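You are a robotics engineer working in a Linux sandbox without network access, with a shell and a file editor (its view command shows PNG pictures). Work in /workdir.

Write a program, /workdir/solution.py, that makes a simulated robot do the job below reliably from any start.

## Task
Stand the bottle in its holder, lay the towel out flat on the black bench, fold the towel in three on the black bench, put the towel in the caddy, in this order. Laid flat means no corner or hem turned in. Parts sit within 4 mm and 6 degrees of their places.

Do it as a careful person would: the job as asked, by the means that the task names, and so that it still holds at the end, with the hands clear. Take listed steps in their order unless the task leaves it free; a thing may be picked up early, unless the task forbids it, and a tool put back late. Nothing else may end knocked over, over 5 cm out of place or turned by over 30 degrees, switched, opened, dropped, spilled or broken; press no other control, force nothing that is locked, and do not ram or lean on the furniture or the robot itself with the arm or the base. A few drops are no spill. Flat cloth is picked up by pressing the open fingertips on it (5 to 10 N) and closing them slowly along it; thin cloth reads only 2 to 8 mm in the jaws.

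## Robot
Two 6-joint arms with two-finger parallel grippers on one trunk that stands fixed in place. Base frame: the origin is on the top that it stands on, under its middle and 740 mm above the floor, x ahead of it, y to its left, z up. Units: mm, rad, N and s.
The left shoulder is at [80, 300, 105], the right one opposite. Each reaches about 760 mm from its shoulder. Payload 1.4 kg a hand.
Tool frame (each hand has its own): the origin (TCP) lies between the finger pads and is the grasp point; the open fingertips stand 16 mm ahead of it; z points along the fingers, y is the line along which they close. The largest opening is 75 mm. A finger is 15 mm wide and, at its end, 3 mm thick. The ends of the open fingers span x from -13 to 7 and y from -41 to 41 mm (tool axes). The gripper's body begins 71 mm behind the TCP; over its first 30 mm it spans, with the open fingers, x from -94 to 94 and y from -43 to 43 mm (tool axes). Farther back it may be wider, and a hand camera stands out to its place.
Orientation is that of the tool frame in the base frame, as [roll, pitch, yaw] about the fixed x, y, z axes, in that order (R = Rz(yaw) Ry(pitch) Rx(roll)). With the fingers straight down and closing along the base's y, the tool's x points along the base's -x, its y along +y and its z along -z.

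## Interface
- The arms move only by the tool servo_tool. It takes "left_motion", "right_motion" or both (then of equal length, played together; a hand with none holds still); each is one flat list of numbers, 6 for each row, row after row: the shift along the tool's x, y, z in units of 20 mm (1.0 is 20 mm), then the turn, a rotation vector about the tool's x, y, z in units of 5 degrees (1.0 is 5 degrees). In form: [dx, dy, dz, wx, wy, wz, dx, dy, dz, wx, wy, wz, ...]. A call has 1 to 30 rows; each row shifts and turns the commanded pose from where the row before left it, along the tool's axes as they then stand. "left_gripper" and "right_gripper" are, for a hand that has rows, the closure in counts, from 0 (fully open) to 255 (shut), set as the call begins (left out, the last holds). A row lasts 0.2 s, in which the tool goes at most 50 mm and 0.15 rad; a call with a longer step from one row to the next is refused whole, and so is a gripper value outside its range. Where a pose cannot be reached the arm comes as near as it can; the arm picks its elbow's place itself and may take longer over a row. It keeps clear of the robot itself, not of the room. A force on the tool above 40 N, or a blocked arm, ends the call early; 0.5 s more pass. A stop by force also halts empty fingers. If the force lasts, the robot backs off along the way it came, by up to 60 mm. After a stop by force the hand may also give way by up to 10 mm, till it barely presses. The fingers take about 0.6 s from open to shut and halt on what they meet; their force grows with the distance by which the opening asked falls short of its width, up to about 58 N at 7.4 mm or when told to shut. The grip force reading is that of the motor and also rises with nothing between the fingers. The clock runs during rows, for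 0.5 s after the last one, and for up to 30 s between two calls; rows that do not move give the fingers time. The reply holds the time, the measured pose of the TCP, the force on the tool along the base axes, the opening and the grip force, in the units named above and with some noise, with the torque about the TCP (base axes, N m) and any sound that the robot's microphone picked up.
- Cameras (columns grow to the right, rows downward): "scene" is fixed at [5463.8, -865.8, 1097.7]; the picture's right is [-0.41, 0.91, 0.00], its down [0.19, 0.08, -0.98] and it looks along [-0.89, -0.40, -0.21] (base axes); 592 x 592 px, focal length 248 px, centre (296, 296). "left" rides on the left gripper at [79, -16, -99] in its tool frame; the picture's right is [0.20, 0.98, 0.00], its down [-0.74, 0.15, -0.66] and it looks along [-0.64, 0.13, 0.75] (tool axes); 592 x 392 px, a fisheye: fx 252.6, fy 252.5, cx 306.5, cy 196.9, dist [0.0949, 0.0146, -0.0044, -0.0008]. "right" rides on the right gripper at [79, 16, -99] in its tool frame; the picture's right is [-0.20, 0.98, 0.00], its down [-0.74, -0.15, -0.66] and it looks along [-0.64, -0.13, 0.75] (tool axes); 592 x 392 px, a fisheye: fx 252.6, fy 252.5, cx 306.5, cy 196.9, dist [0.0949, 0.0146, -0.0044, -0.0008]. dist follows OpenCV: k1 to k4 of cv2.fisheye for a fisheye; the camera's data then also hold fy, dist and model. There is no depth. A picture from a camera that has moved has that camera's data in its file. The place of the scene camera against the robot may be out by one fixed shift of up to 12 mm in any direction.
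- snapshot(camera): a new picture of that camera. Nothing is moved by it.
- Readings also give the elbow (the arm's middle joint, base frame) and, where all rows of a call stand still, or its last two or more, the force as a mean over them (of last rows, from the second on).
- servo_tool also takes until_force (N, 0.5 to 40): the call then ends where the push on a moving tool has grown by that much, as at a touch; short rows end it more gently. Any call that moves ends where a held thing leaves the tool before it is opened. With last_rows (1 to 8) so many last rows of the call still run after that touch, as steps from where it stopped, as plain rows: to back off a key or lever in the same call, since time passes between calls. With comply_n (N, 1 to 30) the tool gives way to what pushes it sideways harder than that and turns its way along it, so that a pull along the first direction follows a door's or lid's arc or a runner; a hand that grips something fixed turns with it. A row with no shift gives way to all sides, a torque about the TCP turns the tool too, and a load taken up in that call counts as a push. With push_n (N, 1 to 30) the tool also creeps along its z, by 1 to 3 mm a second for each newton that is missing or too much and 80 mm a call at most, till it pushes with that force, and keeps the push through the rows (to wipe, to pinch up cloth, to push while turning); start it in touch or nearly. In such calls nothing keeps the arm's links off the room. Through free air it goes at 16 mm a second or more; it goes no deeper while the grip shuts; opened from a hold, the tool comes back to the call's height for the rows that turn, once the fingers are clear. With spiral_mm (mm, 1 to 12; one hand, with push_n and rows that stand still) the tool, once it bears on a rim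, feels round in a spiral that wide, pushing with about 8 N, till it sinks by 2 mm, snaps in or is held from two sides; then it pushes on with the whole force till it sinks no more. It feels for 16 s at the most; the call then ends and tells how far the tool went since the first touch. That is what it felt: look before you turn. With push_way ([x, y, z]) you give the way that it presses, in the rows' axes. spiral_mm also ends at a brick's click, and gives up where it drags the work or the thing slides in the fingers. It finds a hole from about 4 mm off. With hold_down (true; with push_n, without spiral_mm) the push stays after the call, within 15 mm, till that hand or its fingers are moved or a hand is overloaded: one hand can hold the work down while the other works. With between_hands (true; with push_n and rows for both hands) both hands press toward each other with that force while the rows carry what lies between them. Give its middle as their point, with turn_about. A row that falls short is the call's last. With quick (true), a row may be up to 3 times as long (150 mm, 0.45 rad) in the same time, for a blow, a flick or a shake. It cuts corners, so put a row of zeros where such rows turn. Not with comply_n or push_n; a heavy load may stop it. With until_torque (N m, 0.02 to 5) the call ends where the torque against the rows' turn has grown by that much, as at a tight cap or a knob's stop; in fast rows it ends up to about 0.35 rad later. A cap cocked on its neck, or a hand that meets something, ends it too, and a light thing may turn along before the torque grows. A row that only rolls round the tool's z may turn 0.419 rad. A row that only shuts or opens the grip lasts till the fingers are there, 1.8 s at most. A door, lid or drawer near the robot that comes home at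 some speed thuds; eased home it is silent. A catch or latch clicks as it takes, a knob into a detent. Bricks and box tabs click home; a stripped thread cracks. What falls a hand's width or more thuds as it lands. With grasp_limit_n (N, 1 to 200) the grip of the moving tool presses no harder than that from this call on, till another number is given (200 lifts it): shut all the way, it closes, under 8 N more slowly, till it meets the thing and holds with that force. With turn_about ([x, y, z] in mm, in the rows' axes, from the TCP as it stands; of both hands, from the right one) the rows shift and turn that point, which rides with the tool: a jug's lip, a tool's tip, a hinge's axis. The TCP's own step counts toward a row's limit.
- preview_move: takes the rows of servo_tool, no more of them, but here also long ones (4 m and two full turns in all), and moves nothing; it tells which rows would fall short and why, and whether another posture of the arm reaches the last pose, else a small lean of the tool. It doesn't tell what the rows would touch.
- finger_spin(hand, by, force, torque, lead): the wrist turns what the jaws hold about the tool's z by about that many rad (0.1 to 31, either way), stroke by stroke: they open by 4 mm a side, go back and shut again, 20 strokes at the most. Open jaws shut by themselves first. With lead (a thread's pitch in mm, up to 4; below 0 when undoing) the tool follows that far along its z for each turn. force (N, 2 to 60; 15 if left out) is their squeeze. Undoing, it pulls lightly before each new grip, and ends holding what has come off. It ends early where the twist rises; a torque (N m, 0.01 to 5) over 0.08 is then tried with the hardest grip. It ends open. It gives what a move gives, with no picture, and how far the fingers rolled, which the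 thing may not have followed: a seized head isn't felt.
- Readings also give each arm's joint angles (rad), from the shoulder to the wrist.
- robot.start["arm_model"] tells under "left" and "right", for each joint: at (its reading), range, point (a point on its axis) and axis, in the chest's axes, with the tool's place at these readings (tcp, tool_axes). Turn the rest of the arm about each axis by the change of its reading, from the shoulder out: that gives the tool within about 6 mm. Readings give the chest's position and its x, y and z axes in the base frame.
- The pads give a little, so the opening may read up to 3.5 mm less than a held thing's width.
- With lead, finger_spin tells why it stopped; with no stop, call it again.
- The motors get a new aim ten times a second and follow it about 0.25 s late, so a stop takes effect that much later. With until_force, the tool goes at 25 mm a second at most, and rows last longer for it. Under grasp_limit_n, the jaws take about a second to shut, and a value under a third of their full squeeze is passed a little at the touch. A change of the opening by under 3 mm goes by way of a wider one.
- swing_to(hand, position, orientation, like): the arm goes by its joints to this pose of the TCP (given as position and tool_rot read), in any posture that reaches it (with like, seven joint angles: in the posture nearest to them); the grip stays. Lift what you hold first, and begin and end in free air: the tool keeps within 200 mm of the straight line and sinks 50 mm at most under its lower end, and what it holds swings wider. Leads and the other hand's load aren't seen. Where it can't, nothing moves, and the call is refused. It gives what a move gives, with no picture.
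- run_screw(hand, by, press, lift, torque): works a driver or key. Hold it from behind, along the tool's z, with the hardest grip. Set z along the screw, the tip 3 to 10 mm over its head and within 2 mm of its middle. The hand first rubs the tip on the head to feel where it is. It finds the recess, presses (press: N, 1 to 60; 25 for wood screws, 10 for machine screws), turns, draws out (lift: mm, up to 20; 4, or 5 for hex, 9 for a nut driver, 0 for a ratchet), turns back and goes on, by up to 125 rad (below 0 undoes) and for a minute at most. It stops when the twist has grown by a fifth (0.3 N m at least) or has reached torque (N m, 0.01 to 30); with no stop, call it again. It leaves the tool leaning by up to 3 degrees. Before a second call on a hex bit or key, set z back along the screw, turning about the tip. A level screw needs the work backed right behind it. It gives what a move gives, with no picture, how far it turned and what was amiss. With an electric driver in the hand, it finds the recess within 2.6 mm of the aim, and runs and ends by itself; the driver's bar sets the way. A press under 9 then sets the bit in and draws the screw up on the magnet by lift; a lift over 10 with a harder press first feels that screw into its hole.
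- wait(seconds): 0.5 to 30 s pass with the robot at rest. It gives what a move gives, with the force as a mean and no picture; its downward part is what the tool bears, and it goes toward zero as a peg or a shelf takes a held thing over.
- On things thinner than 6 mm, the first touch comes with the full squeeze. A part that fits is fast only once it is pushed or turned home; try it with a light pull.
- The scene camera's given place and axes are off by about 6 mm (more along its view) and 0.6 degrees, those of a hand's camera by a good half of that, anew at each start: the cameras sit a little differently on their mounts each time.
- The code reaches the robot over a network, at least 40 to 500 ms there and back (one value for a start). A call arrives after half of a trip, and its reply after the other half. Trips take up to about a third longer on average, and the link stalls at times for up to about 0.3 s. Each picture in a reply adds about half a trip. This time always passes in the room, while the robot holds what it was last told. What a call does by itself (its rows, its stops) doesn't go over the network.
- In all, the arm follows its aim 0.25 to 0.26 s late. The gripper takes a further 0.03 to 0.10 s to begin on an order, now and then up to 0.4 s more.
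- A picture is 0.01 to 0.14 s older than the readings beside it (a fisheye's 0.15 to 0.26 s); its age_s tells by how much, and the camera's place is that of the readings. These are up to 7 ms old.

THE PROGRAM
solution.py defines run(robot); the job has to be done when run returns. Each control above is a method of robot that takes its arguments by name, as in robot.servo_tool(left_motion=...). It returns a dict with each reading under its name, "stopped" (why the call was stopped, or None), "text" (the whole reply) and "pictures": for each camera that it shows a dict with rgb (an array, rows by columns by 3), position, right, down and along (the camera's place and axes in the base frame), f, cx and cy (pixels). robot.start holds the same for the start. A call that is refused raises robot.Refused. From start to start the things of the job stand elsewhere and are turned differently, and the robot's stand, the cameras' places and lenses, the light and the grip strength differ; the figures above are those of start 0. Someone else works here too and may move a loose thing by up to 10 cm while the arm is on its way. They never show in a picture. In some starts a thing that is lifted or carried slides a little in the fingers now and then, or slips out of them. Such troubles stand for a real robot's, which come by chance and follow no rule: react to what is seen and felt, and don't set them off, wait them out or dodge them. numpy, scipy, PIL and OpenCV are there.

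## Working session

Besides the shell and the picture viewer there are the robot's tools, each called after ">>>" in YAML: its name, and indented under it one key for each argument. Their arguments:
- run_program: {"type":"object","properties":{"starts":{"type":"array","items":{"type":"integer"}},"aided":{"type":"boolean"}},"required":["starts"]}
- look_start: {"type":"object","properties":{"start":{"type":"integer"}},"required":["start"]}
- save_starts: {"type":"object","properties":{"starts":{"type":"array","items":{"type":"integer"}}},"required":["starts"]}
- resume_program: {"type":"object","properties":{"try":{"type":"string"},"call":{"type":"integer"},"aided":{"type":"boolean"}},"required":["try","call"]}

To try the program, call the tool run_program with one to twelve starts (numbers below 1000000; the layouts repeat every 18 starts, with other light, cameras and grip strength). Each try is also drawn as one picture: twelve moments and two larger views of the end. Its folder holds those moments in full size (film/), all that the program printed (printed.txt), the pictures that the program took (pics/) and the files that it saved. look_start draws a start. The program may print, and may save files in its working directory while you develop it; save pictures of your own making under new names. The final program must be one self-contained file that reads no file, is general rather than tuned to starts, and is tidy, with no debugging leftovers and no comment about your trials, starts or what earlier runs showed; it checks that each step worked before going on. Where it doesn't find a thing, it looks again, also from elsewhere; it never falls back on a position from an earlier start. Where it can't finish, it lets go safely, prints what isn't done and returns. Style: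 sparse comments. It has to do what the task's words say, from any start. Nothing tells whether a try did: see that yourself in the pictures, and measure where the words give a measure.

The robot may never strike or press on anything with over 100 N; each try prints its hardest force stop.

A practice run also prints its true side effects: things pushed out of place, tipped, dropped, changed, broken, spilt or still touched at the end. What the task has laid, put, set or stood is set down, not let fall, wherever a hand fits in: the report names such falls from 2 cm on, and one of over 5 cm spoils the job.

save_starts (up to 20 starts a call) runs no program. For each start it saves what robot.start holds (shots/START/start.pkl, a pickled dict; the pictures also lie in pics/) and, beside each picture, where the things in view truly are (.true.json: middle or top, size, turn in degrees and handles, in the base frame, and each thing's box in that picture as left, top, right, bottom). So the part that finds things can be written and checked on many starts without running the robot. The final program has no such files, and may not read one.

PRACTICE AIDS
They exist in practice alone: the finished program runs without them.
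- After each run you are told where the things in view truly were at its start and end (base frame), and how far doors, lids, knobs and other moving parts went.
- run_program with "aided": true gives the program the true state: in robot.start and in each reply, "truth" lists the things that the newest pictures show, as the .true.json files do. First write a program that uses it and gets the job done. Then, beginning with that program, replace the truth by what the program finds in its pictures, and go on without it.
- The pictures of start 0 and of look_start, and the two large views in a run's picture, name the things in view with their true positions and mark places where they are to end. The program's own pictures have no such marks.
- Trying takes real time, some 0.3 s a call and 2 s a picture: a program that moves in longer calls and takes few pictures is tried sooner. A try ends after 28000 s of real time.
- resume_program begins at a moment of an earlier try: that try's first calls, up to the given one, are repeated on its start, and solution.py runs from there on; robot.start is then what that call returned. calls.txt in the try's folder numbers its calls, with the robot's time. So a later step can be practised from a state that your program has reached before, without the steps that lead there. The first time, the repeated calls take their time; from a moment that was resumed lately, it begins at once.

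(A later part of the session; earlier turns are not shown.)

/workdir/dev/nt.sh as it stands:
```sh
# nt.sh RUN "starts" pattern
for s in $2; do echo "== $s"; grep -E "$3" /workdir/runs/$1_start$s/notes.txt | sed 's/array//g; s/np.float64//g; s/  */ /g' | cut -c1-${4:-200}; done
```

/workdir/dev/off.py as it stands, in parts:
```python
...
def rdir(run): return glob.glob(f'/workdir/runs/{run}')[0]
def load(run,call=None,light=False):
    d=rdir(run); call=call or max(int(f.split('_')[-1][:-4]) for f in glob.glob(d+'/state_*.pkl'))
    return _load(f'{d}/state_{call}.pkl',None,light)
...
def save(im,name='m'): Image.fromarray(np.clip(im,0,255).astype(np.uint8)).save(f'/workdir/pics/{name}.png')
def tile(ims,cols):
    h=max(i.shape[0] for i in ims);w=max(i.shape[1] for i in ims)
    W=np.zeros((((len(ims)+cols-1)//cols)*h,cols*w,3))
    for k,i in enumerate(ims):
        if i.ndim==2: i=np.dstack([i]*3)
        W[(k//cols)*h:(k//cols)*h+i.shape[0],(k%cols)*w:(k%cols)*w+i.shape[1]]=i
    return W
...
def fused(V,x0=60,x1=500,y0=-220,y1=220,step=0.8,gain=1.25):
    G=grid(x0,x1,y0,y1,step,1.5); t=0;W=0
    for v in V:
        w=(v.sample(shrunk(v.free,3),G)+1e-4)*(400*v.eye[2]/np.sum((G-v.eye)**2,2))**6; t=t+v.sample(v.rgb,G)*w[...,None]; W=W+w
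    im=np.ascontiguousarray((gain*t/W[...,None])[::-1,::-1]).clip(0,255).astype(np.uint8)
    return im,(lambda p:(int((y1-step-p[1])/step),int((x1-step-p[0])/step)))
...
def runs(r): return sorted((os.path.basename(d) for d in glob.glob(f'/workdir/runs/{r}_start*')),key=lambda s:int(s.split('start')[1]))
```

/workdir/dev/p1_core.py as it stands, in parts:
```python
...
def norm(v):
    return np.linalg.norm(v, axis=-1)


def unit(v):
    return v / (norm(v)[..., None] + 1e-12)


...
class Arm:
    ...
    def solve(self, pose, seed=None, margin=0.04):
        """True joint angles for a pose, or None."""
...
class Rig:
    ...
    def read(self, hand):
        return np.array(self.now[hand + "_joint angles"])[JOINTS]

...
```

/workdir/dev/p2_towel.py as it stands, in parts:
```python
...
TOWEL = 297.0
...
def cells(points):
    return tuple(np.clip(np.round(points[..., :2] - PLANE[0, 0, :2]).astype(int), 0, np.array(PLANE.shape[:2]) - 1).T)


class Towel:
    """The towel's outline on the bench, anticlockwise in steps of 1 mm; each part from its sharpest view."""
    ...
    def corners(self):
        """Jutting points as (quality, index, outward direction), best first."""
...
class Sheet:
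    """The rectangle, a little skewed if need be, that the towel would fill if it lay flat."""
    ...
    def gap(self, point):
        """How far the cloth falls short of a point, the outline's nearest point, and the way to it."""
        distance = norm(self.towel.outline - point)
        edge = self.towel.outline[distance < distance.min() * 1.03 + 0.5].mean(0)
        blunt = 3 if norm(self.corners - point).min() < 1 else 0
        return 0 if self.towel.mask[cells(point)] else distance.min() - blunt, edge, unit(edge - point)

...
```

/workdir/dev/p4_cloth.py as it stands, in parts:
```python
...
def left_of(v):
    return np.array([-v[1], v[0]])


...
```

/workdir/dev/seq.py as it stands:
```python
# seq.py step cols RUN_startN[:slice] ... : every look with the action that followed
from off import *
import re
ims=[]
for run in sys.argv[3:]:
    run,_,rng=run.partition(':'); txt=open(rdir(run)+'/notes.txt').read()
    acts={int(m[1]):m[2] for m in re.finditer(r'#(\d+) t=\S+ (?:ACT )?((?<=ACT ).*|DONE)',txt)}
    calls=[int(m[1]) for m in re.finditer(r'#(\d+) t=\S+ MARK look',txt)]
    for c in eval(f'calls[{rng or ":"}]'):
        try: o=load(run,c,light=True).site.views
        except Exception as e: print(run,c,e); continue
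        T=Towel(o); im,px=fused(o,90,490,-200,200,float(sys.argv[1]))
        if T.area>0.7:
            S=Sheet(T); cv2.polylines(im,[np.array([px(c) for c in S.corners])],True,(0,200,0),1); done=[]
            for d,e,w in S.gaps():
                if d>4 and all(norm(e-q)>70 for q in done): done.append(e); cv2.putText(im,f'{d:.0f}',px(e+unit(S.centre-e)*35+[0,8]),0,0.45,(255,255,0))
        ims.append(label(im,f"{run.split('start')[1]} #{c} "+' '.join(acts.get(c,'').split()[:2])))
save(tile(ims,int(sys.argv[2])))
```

View /workdir/pics/m.png

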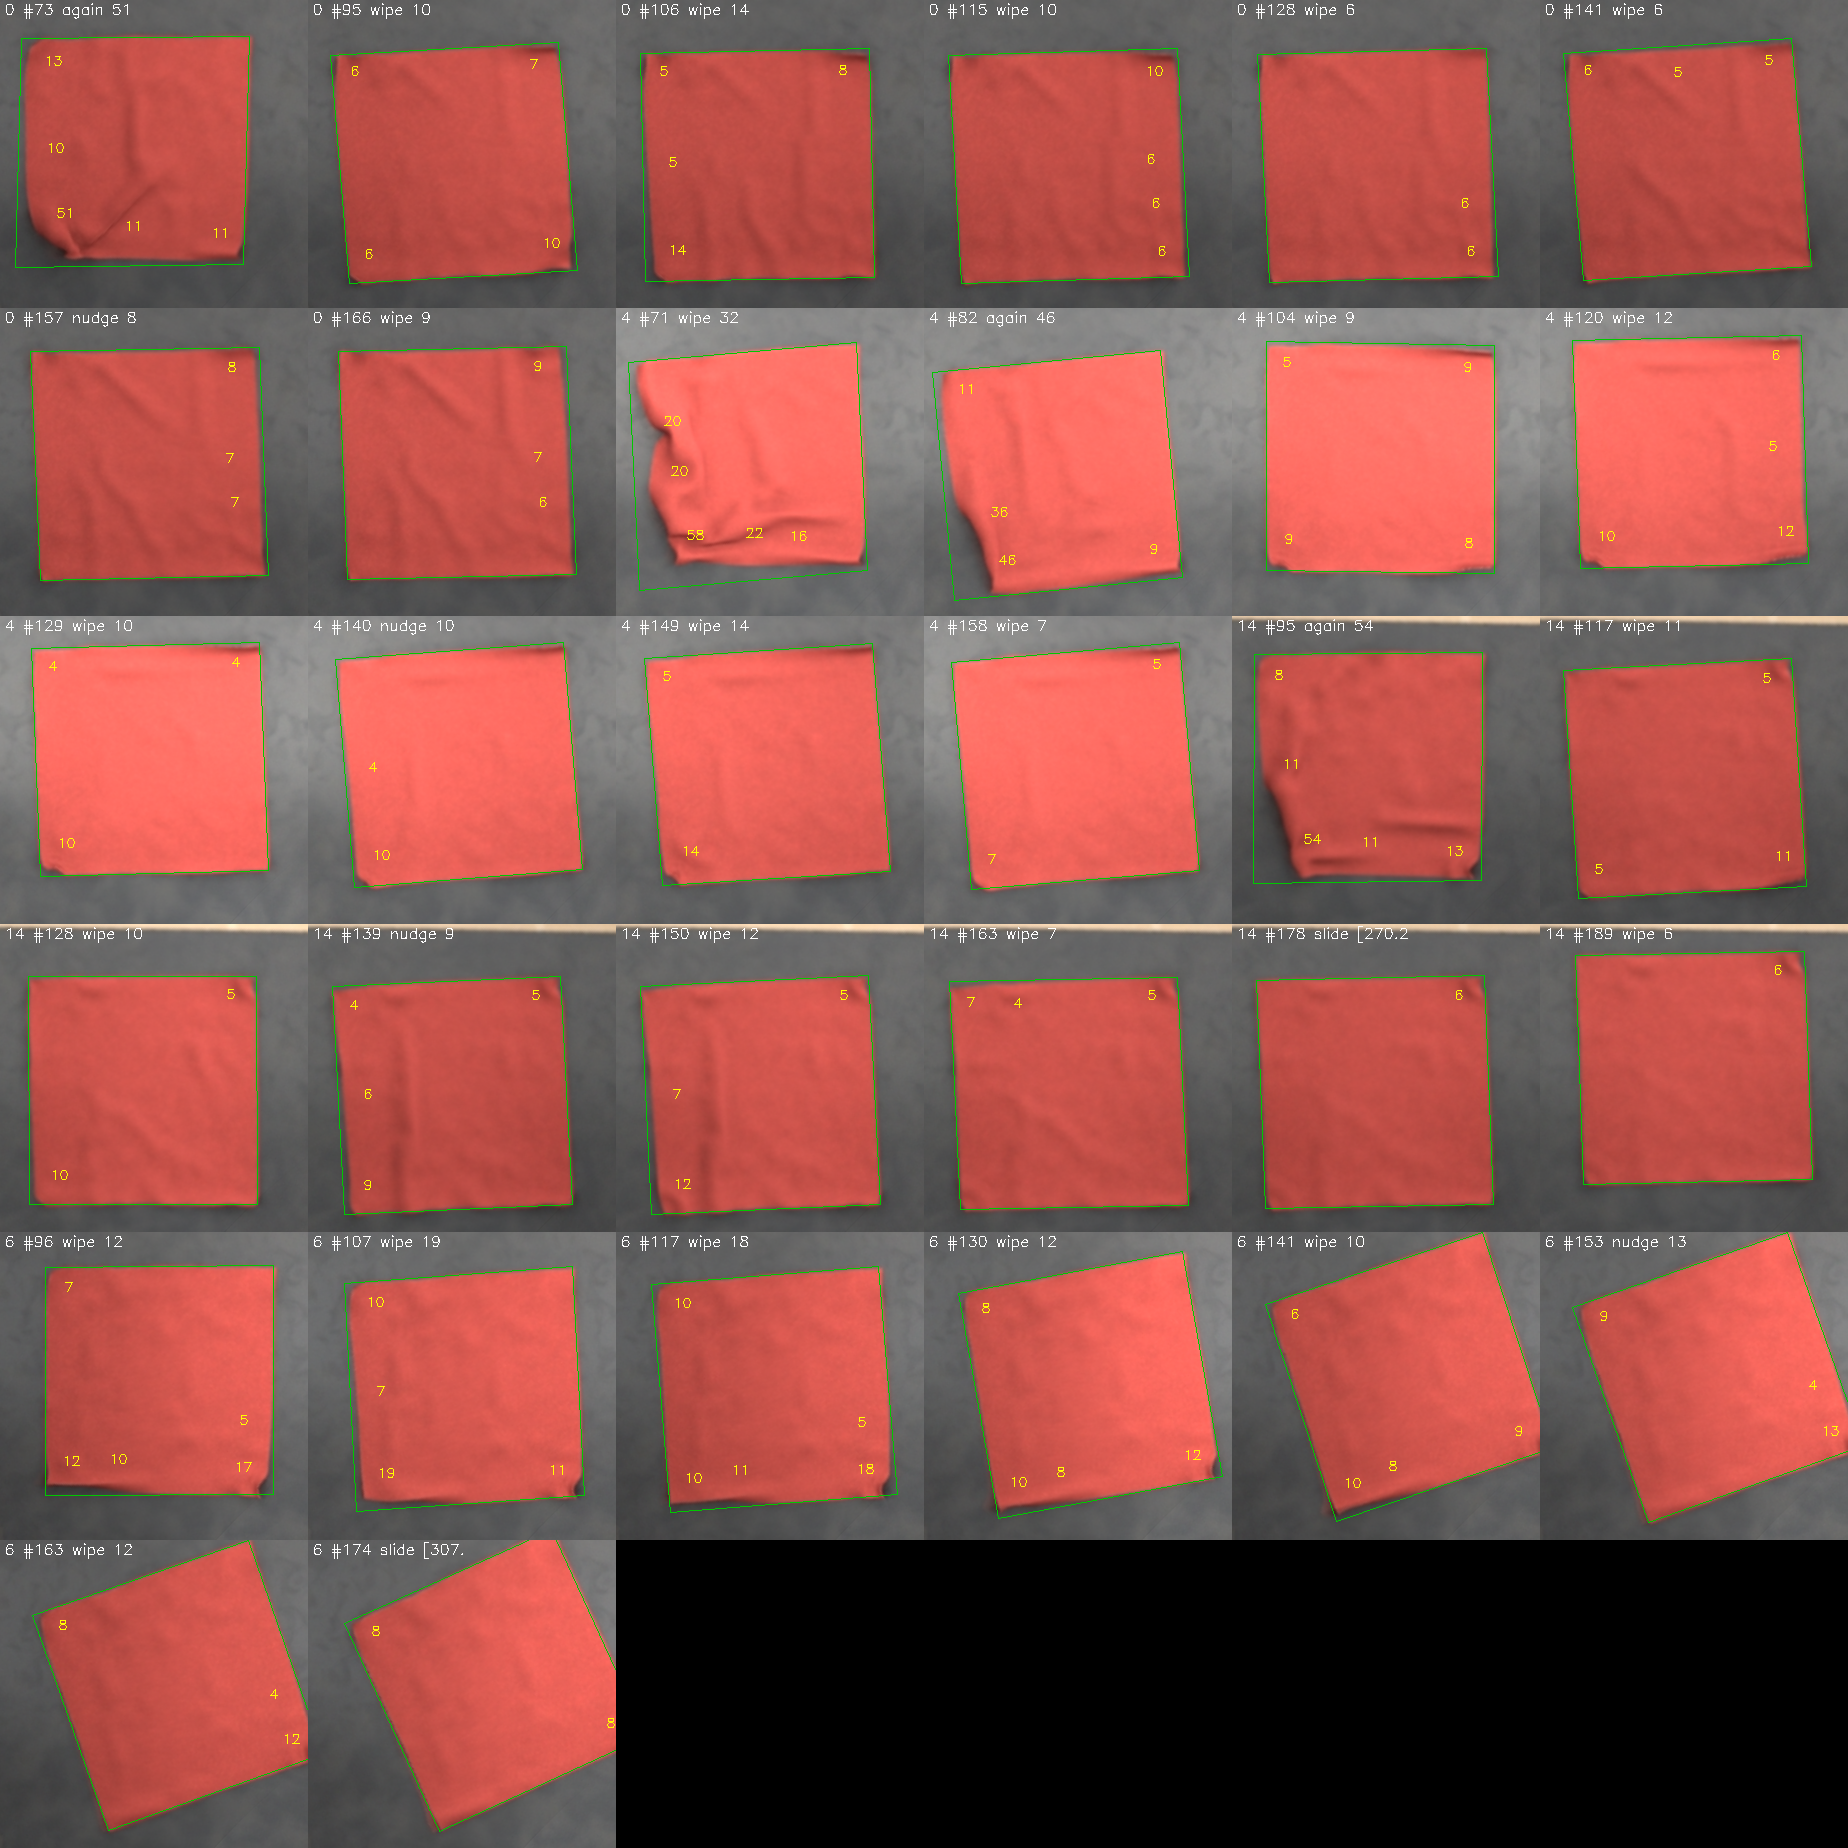

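```bash
cd /workdir/dev; python3 seq.py 1.3 6 044_start3 044_start10 044_start16:0:6; sh nt.sh 044 "3 10" "ACT|laid [sf]|pinched|corner|drag|short" 150
```

```text
044_start3 130 [Errno 2] No such file or directory: '/workdir/runs/044_start3/state_130.pkl'
044_start3 156 [Errno 2] No such file or directory: '/workdir/runs/044_start3/state_156.pkl'
== 3
#78 t=133.5 ACT open
#81 t=141.6 corner left [196. 45.3] [201.9 46.7]
#82 t=141.6 corner right [ 178. -104.] [ 180. -103.8]
#85 t=148.9 pinched [2.5, 1.7]
#90 t=164.3 laid straight 104 0
#96 t=175.6 ACT open
#99 t=183.8 corner left [419.1 83.5] [417. 89.3]
#100 t=183.8 corner right [ 432.1 -119.9] [ 430.6 -121. ]
#103 t=191.2 pinched [2.0, 2.0]
#111 t=205.9 laid flipped 111 0
#130 t=256.2 ACT open
#130 t=256.2 drag [356.7 389.3]
#156 t=326.6 ACT open
#159 t=334.9 corner left [300.7 283. ] None
#167 t=352.8 ACT open
#171 t=361.9 corner left [404.5 233. ] [400.1 224.8]
#172 t=361.9 corner right [380.2 121.9] [380.3 124.4]
#175 t=369.8 pinched [4.0, 0.9]
#179 t=384.4 laid straight 83 0
#185 t=395.4 ACT open
#188 t=403.5 corner left [348.8 81.5] [350. 83.5]
#189 t=403.5 corner right [287.2 -66.1] [292.5 -63.5]
#192 t=410.8 pinched [2.7, 2.3]
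#199 t=424.6 laid flipped 72 0
#206 t=441.7 ACT open
#210 t=451.7 corner left [382.5 13.2] [379.2 20.2]
#211 t=451.7 corner right [ 159.5 -116.7] [ 168.6 -117.8]
#214 t=463.5 pinched [3.0, 2.2]
#223 t=481.0 laid flipped 148 0
#225 t=482.7 [short] left hand out of reach, approached as far as the arm can: row 3 (row 3: the arm would meet the robot's body; short by 5.0 mm and 
#235 t=505.5 ACT open
#239 t=514.5 corner left [308.8 160.4] [311.3 165.6]
#240 t=514.5 corner right [ 322.4 -121.9] [ 323.8 -124.8]
#243 t=521.7 pinched [2.3, 2.1]
#250 t=535.0 laid flipped 139 0
#257 t=552.2 ACT wipe 10 [ 143.4 -144.4]
== 10
#52 t=103.8 ACT open
#56 t=113.6 corner left [159.4 118.6] [165. 117.1]
#57 t=113.6 corner right [160.1 -57.2] [159.9 -57.6]
#60 t=121.4 pinched [2.3, 1.8]
#65 t=137.3 laid straight 110 0
#71 t=148.9 ACT open
#74 t=157.5 corner left [420.1 107.7] [420.9 103.6]
#75 t=157.5 corner right [ 435.2 -109.5] [ 434.6 -109. ]
#78 t=165.5 pinched [3.9, 2.2]
#86 t=180.6 laid flipped 104 0
#93 t=198.1 ACT open
#97 t=207.7 corner left [435.7 81.8] [432.9 76.2]
#98 t=207.7 corner right [437.2 -94.7] [433.8 -94. ]
#101 t=215.5 pinched [2.9, 2.0]
#108 t=229.4 laid flipped 86 0
#115 t=242.5 ACT open
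#119 t=252.1 corner left [430.6 112.6] [429.3 109. ]
#120 t=252.1 corner right [ 420.3 -106. ] [ 417.9 -106.6]
#123 t=260.0 pinched [2.4, 2.1]
#131 t=275.4 laid flipped 105 0
#138 t=293.1 ACT open
#142 t=302.8 corner left [428. 96.3] [426. 92.2]
#143 t=302.8 corner right [429.4 -95.4] [427.4 -94.4]
#146 t=310.6 pinched [2.9, 1.8]
#153 t=324.7 laid flipped 90 0
#160 t=338.2 ACT open
#164 t=347.8 corner left [409.3 109.2] [407.8 106.2]
#165 t=347.8 corner right [419.6 -98.5] [418.1 -98.5]
#168 t=355.7 pinched [4.1, 2.2]
#175 t=369.7 laid flipped 97 0
#182 t=387.2 ACT open
#186 t=397.0 corner left [394.9 125.6] [395.4 121.9]
#187 t=397.0 corner right [421.6 -66.2] [419.1 -65.8]
#190 t=405.1 pinched [3.2, 1.9]
#197 t=419.3 laid flipped 91 0
#204 t=432.3 ACT open
#208 t=442.1 corner left [401.6 144.3] [400.8 141.5]
#209 t=442.1 corner right [414.5 -88.6] [413.7 -88.5]
#212 t=450.1 pinched [3.2, 2.0]
#219 t=464.3 laid flipped 110 0
#226 t=477.4 ACT open
#230 t=487.1 corner left [411.8 104.1] [411.4 101.3]
#231 t=487.1 corner right [426.5 -89.8] [423.9 -88.3]
#234 t=495.0 pinched [3.0, 1.9]
#241 t=508.8 laid flipped 93 0
```

View /workdir/pics/m.png

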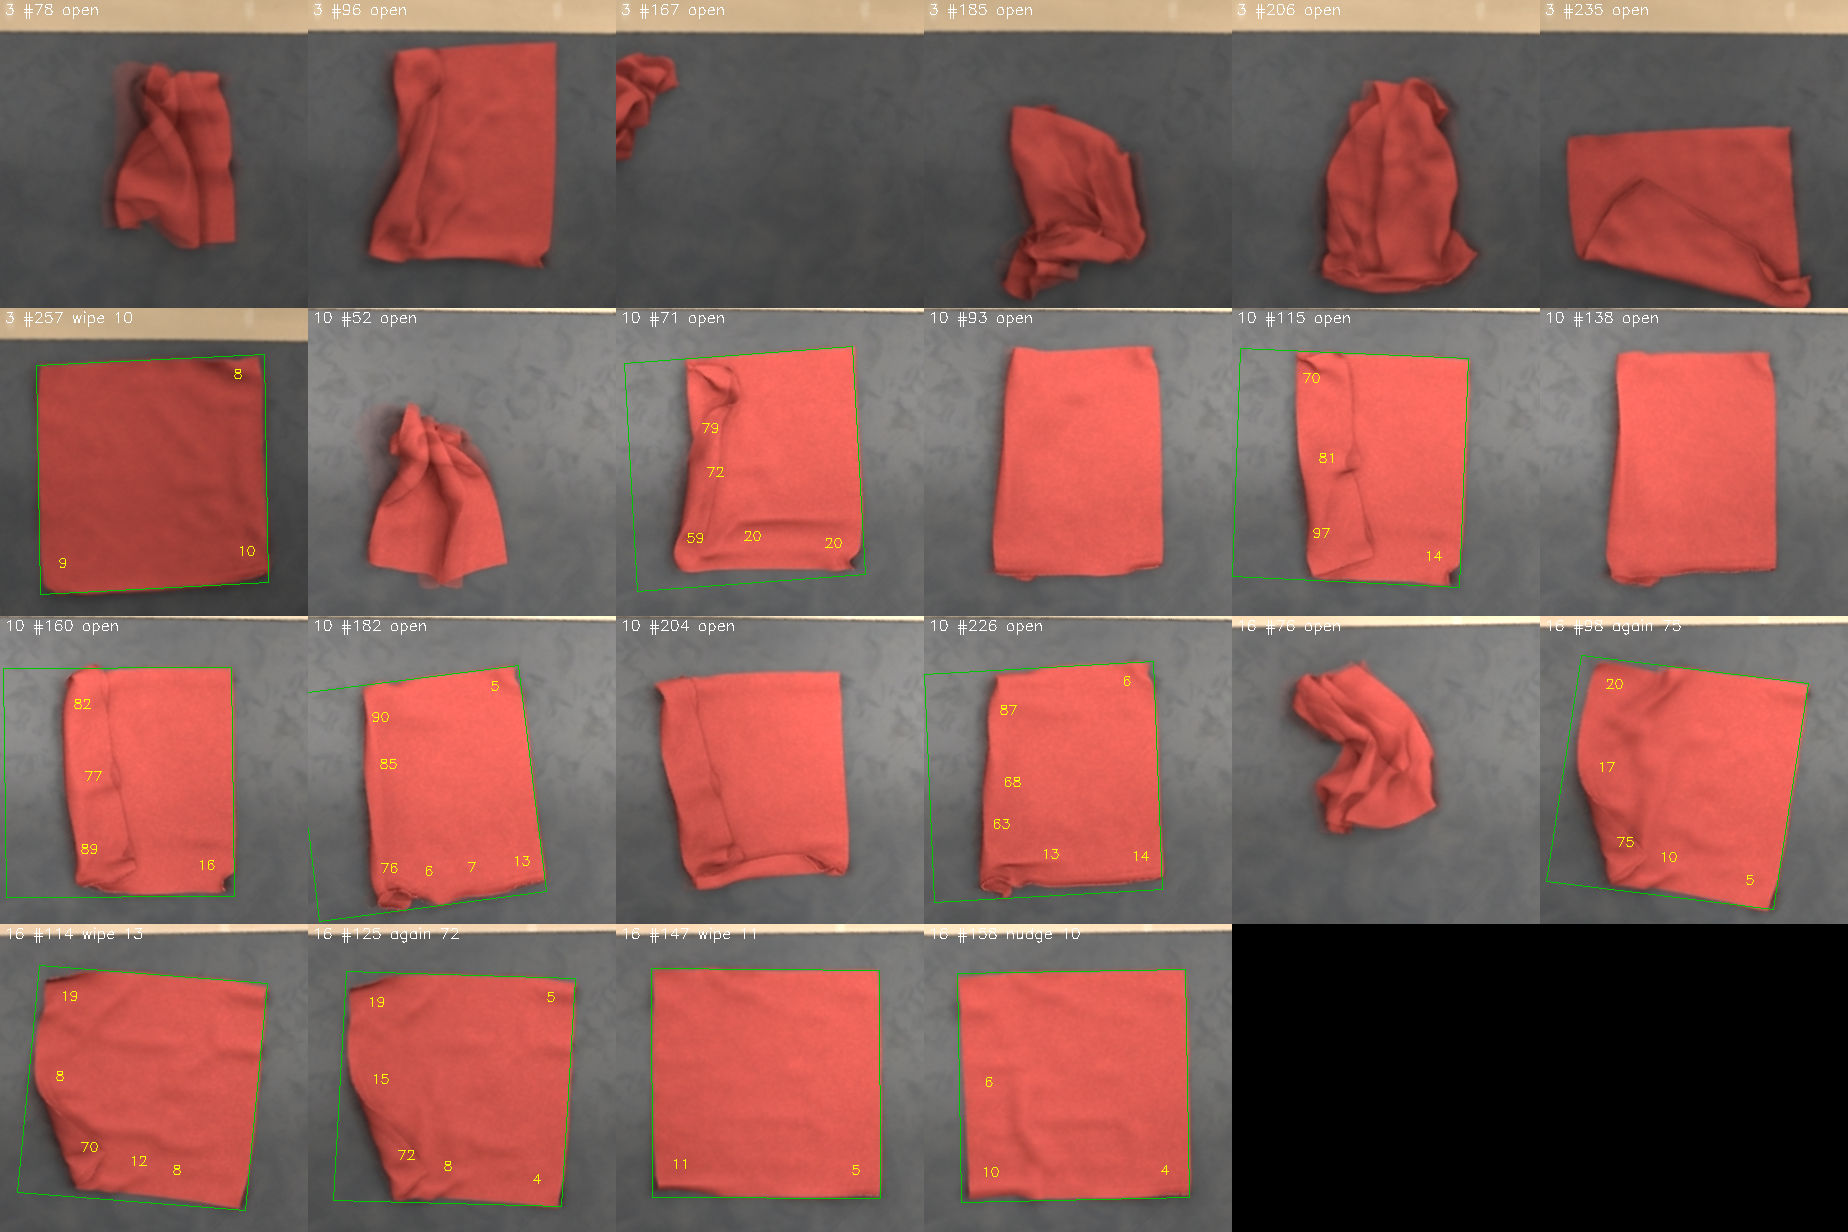

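```bash
cd /workdir/dev; sed 's/array//g; s/np.float64//g; s/  */ /g' /workdir/runs/044_start3/notes.txt | cut -c1-170 | sed -n '/#103/,/#167/p'; sed -n '108,132p' /workdir/runs/044_start3/calls.txt | cut -c1-150; ls /workdir/runs/044_start3; sed 's/array//g; s/np.float64//g; s/  */ /g' /workdir/runs/044_start11/notes.txt | cut -c1-170 | head
```

```text
#103 t=191.2 pinched [2.0, 2.0]
#111 t=205.9 laid flipped 111 0
#111 t=205.9 laid TOWEL [[153, -112, 2], [157, 78, 17], [394, 75, 5], [416, -105, 6]] open 0.66 top 26.0
#111 t=205.9 MARK laid
#130 t=256.2 look TOWEL [[248, 426, 17], [329, 483, 258], [372, 427, 11], [315, 276, 9]] open 0.32 top 263.0
#130 t=256.2 MARK look
#130 t=256.2 ACT open
#130 t=256.2 drag [356.7 389.3]
#137 t=278.4 stroked {'left': ([[346, 326], [285, -63]], ([295.2, -56.8, 9.6]))}
#156 t=326.6 look TOWEL [[319, 211, 154], [356, 263, 357], [374, 230, 94], [336, 219, 12]] open 0.13 top 380.0
#156 t=326.6 MARK look
#156 t=326.6 ACT open
#159 t=334.9 corner left [300.7 283. ] None
#167 t=352.8 look TOWEL [[315, 194, 1], [277, 228, 40], [378, 224, 1], [308, 220, 1]] open 0.17 top 91.0
108 196.8 s preview_move
109 197.1 s preview_move
110 200.3 s servo_tool
111 205.9 s servo_tool
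112 212.3 s servo_tool
113 213.7 s servo_tool
114 215.3 s servo_tool
115 222.2 s servo_tool
116 223.3 s servo_tool
117 223.6 s snapshot
118 224.0 s snapshot
119 229.1 s servo_tool
120 232.9 s servo_tool
121 233.1 s snapshot
122 236.8 s servo_tool
123 240.6 s servo_tool
124 240.8 s snapshot
125 244.6 s servo_tool
126 248.2 s servo_tool
127 248.4 s snapshot
128 252.7 s servo_tool
129 256.2 s servo_tool
130 256.5 s snapshot
131 259.7 s preview_move
132 259.9 s preview_move
calls.txt
film.png
notes.txt
printed.txt
solution.py
state_111.pkl
state_167.pkl
state_179.pkl
state_185.pkl
state_199.pkl
state_206.pkl
state_223.pkl
state_23.pkl
state_235.pkl
state_250.pkl
state_257.pkl
state_264.pkl
state_75.pkl
state_78.pkl
state_90.pkl
state_96.pkl
#23 t=39.4 MARK surveyed
#29 t=49.8 grip right [130. 30.] [ 27.9 -118.4 0. ]
#39 t=64.2 [stopped] stopped in row 1 (right hand): the held thing left the tool; the commanded pose is now the measured one
#196 t=429.3 Traceback (most recent call last):
 File "solution.py", line 1604, in run
 try: go(rig)
 ~~^^^^^
 File "solution.py", line 1614, in go
 stand_bottle(rig,rig.site); mark(rig,'bottle')
 ~~~~~~~~~~~~^^^^^^^^^^^^^^
```

View /workdir/runs/044_start3/film.png

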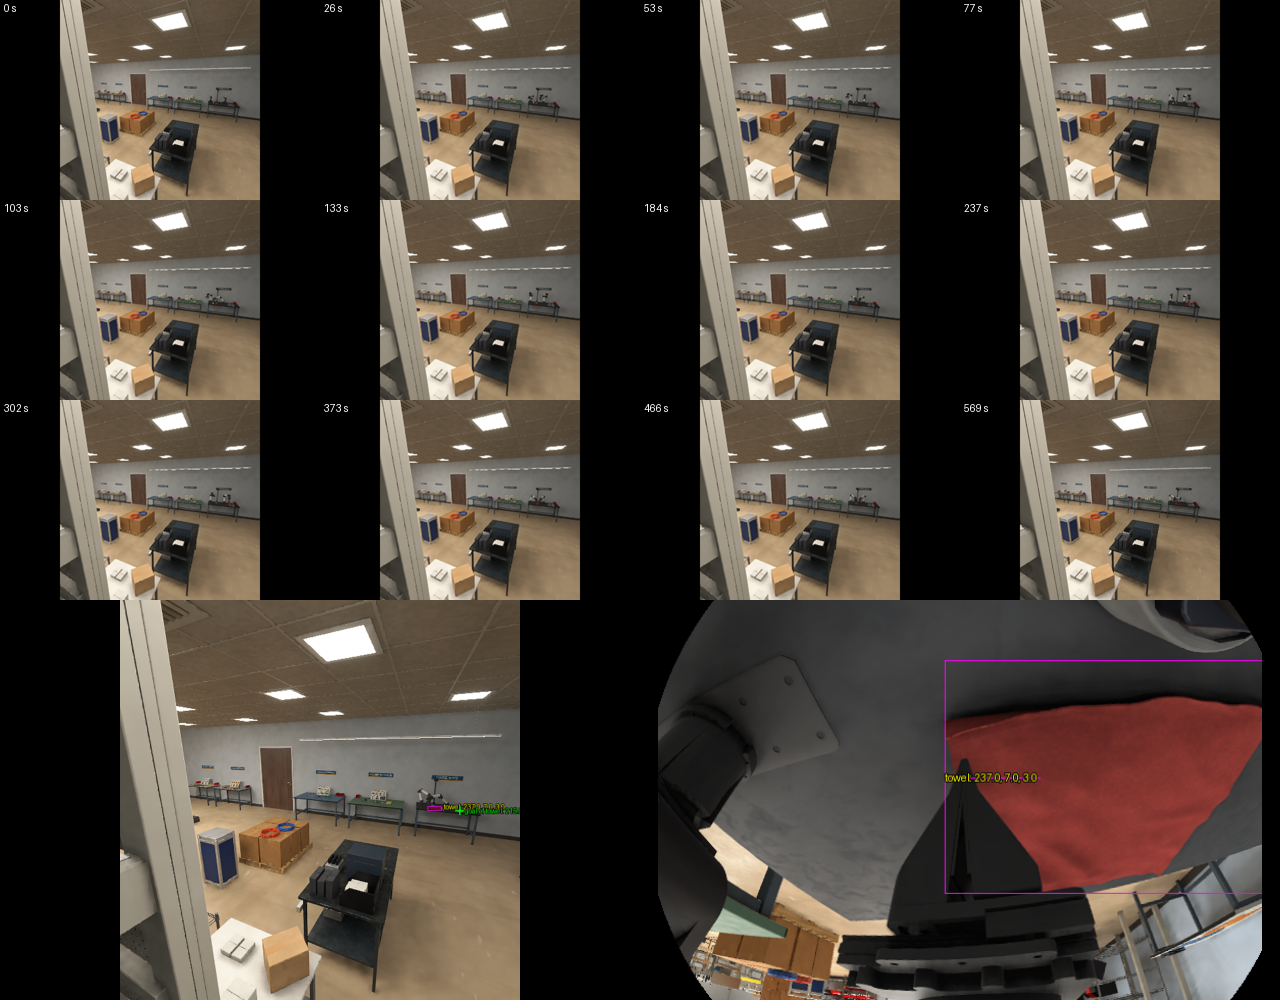

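```bash
cd /workdir/dev; cat > cz.py <<'E'
from off import *
import re
rows=[]
for run in runs(sys.argv[1]):
    txt=open(rdir(run)+'/notes.txt').read()
    for m in re.finditer(r'#(\d+) t=\S+ look TOWEL (\[\[.*\]\]) open (\S+)',txt):
        if float(m[3])<0.95: continue
        c=int(m[1]); C=np.array(eval(m[2]),float)
        o=load(run,c,light=True).site.views; T=Towel(o); S=Sheet(T)
        order=[np.argmin(norm(C[:,:2]-C[:,:2].mean(0)+S.centre-p)) for p in S.corners]; C=C[order]
        for k in range(4):
            a,b,d=C[k-1],C[(k+1)%4],C[k-2]
            short=292*2-norm(C[k,:2]-a[:2])-norm(C[k,:2]-b[:2])
            # local corner
            tip=S.corners[k]; lines=[]
            for nb in (S.corners[k-1],S.corners[(k+1)%4]):
                u=unit(nb-tip); n=left_of(u)*np.sign(left_of(u)@(S.centre-tip)); rel=T.outline-tip
                sel=(rel@u>35)&(rel@u<90)&(abs(rel@n)<25); lines.append((n,np.median(rel[sel]@n)))
            p=tip+np.linalg.solve(np.array([l[0] for l in lines]),[l[1] for l in lines])
            loc=norm(T.outline-p).min()*(-1 if T.mask[cells(p)] else 1)
            im,px=fused(o,p[0]-30,p[0]+30,p[1]-30,p[1]+30,0.5,1.5); cv2.circle(im,px(p),2,(0,255,0),-1)
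            rows.append((loc,run.split('start')[1],c,k,S.gap(tip)[0],short,C[k,2],np.rot90(im,[3,2,1,0][k])))
pickle.dump(rows,open('cz.pkl','wb'))
E
python3 cz.py 044; cat > q.py <<'E'
from off import *
R=sorted(pickle.load(open('cz.pkl','rb')),key=lambda r:-r[0]); print(len(R),np.histogram([r[0] for r in R],np.arange(0,20))[0])
ims=[]
for r in R[:120]:
    im=np.ascontiguousarray(r[-1]); cv2.putText(im,f'{r[0]:.0f} g{r[4]:.0f} z{r[6]:.0f}',(2,12),0,0.42,(255,255,255)); cv2.putText(im,f'{r[1]}#{r[2]}.{r[3]}',(2,116),0,0.38,(255,255,0)); ims.append(im)
save(tile(ims,15))
E
python3 q.py
```

```text
220 [ 0  2 36 36 28 37 11 13 17 17 10  5  4  1  3  0  0  0  0]
```

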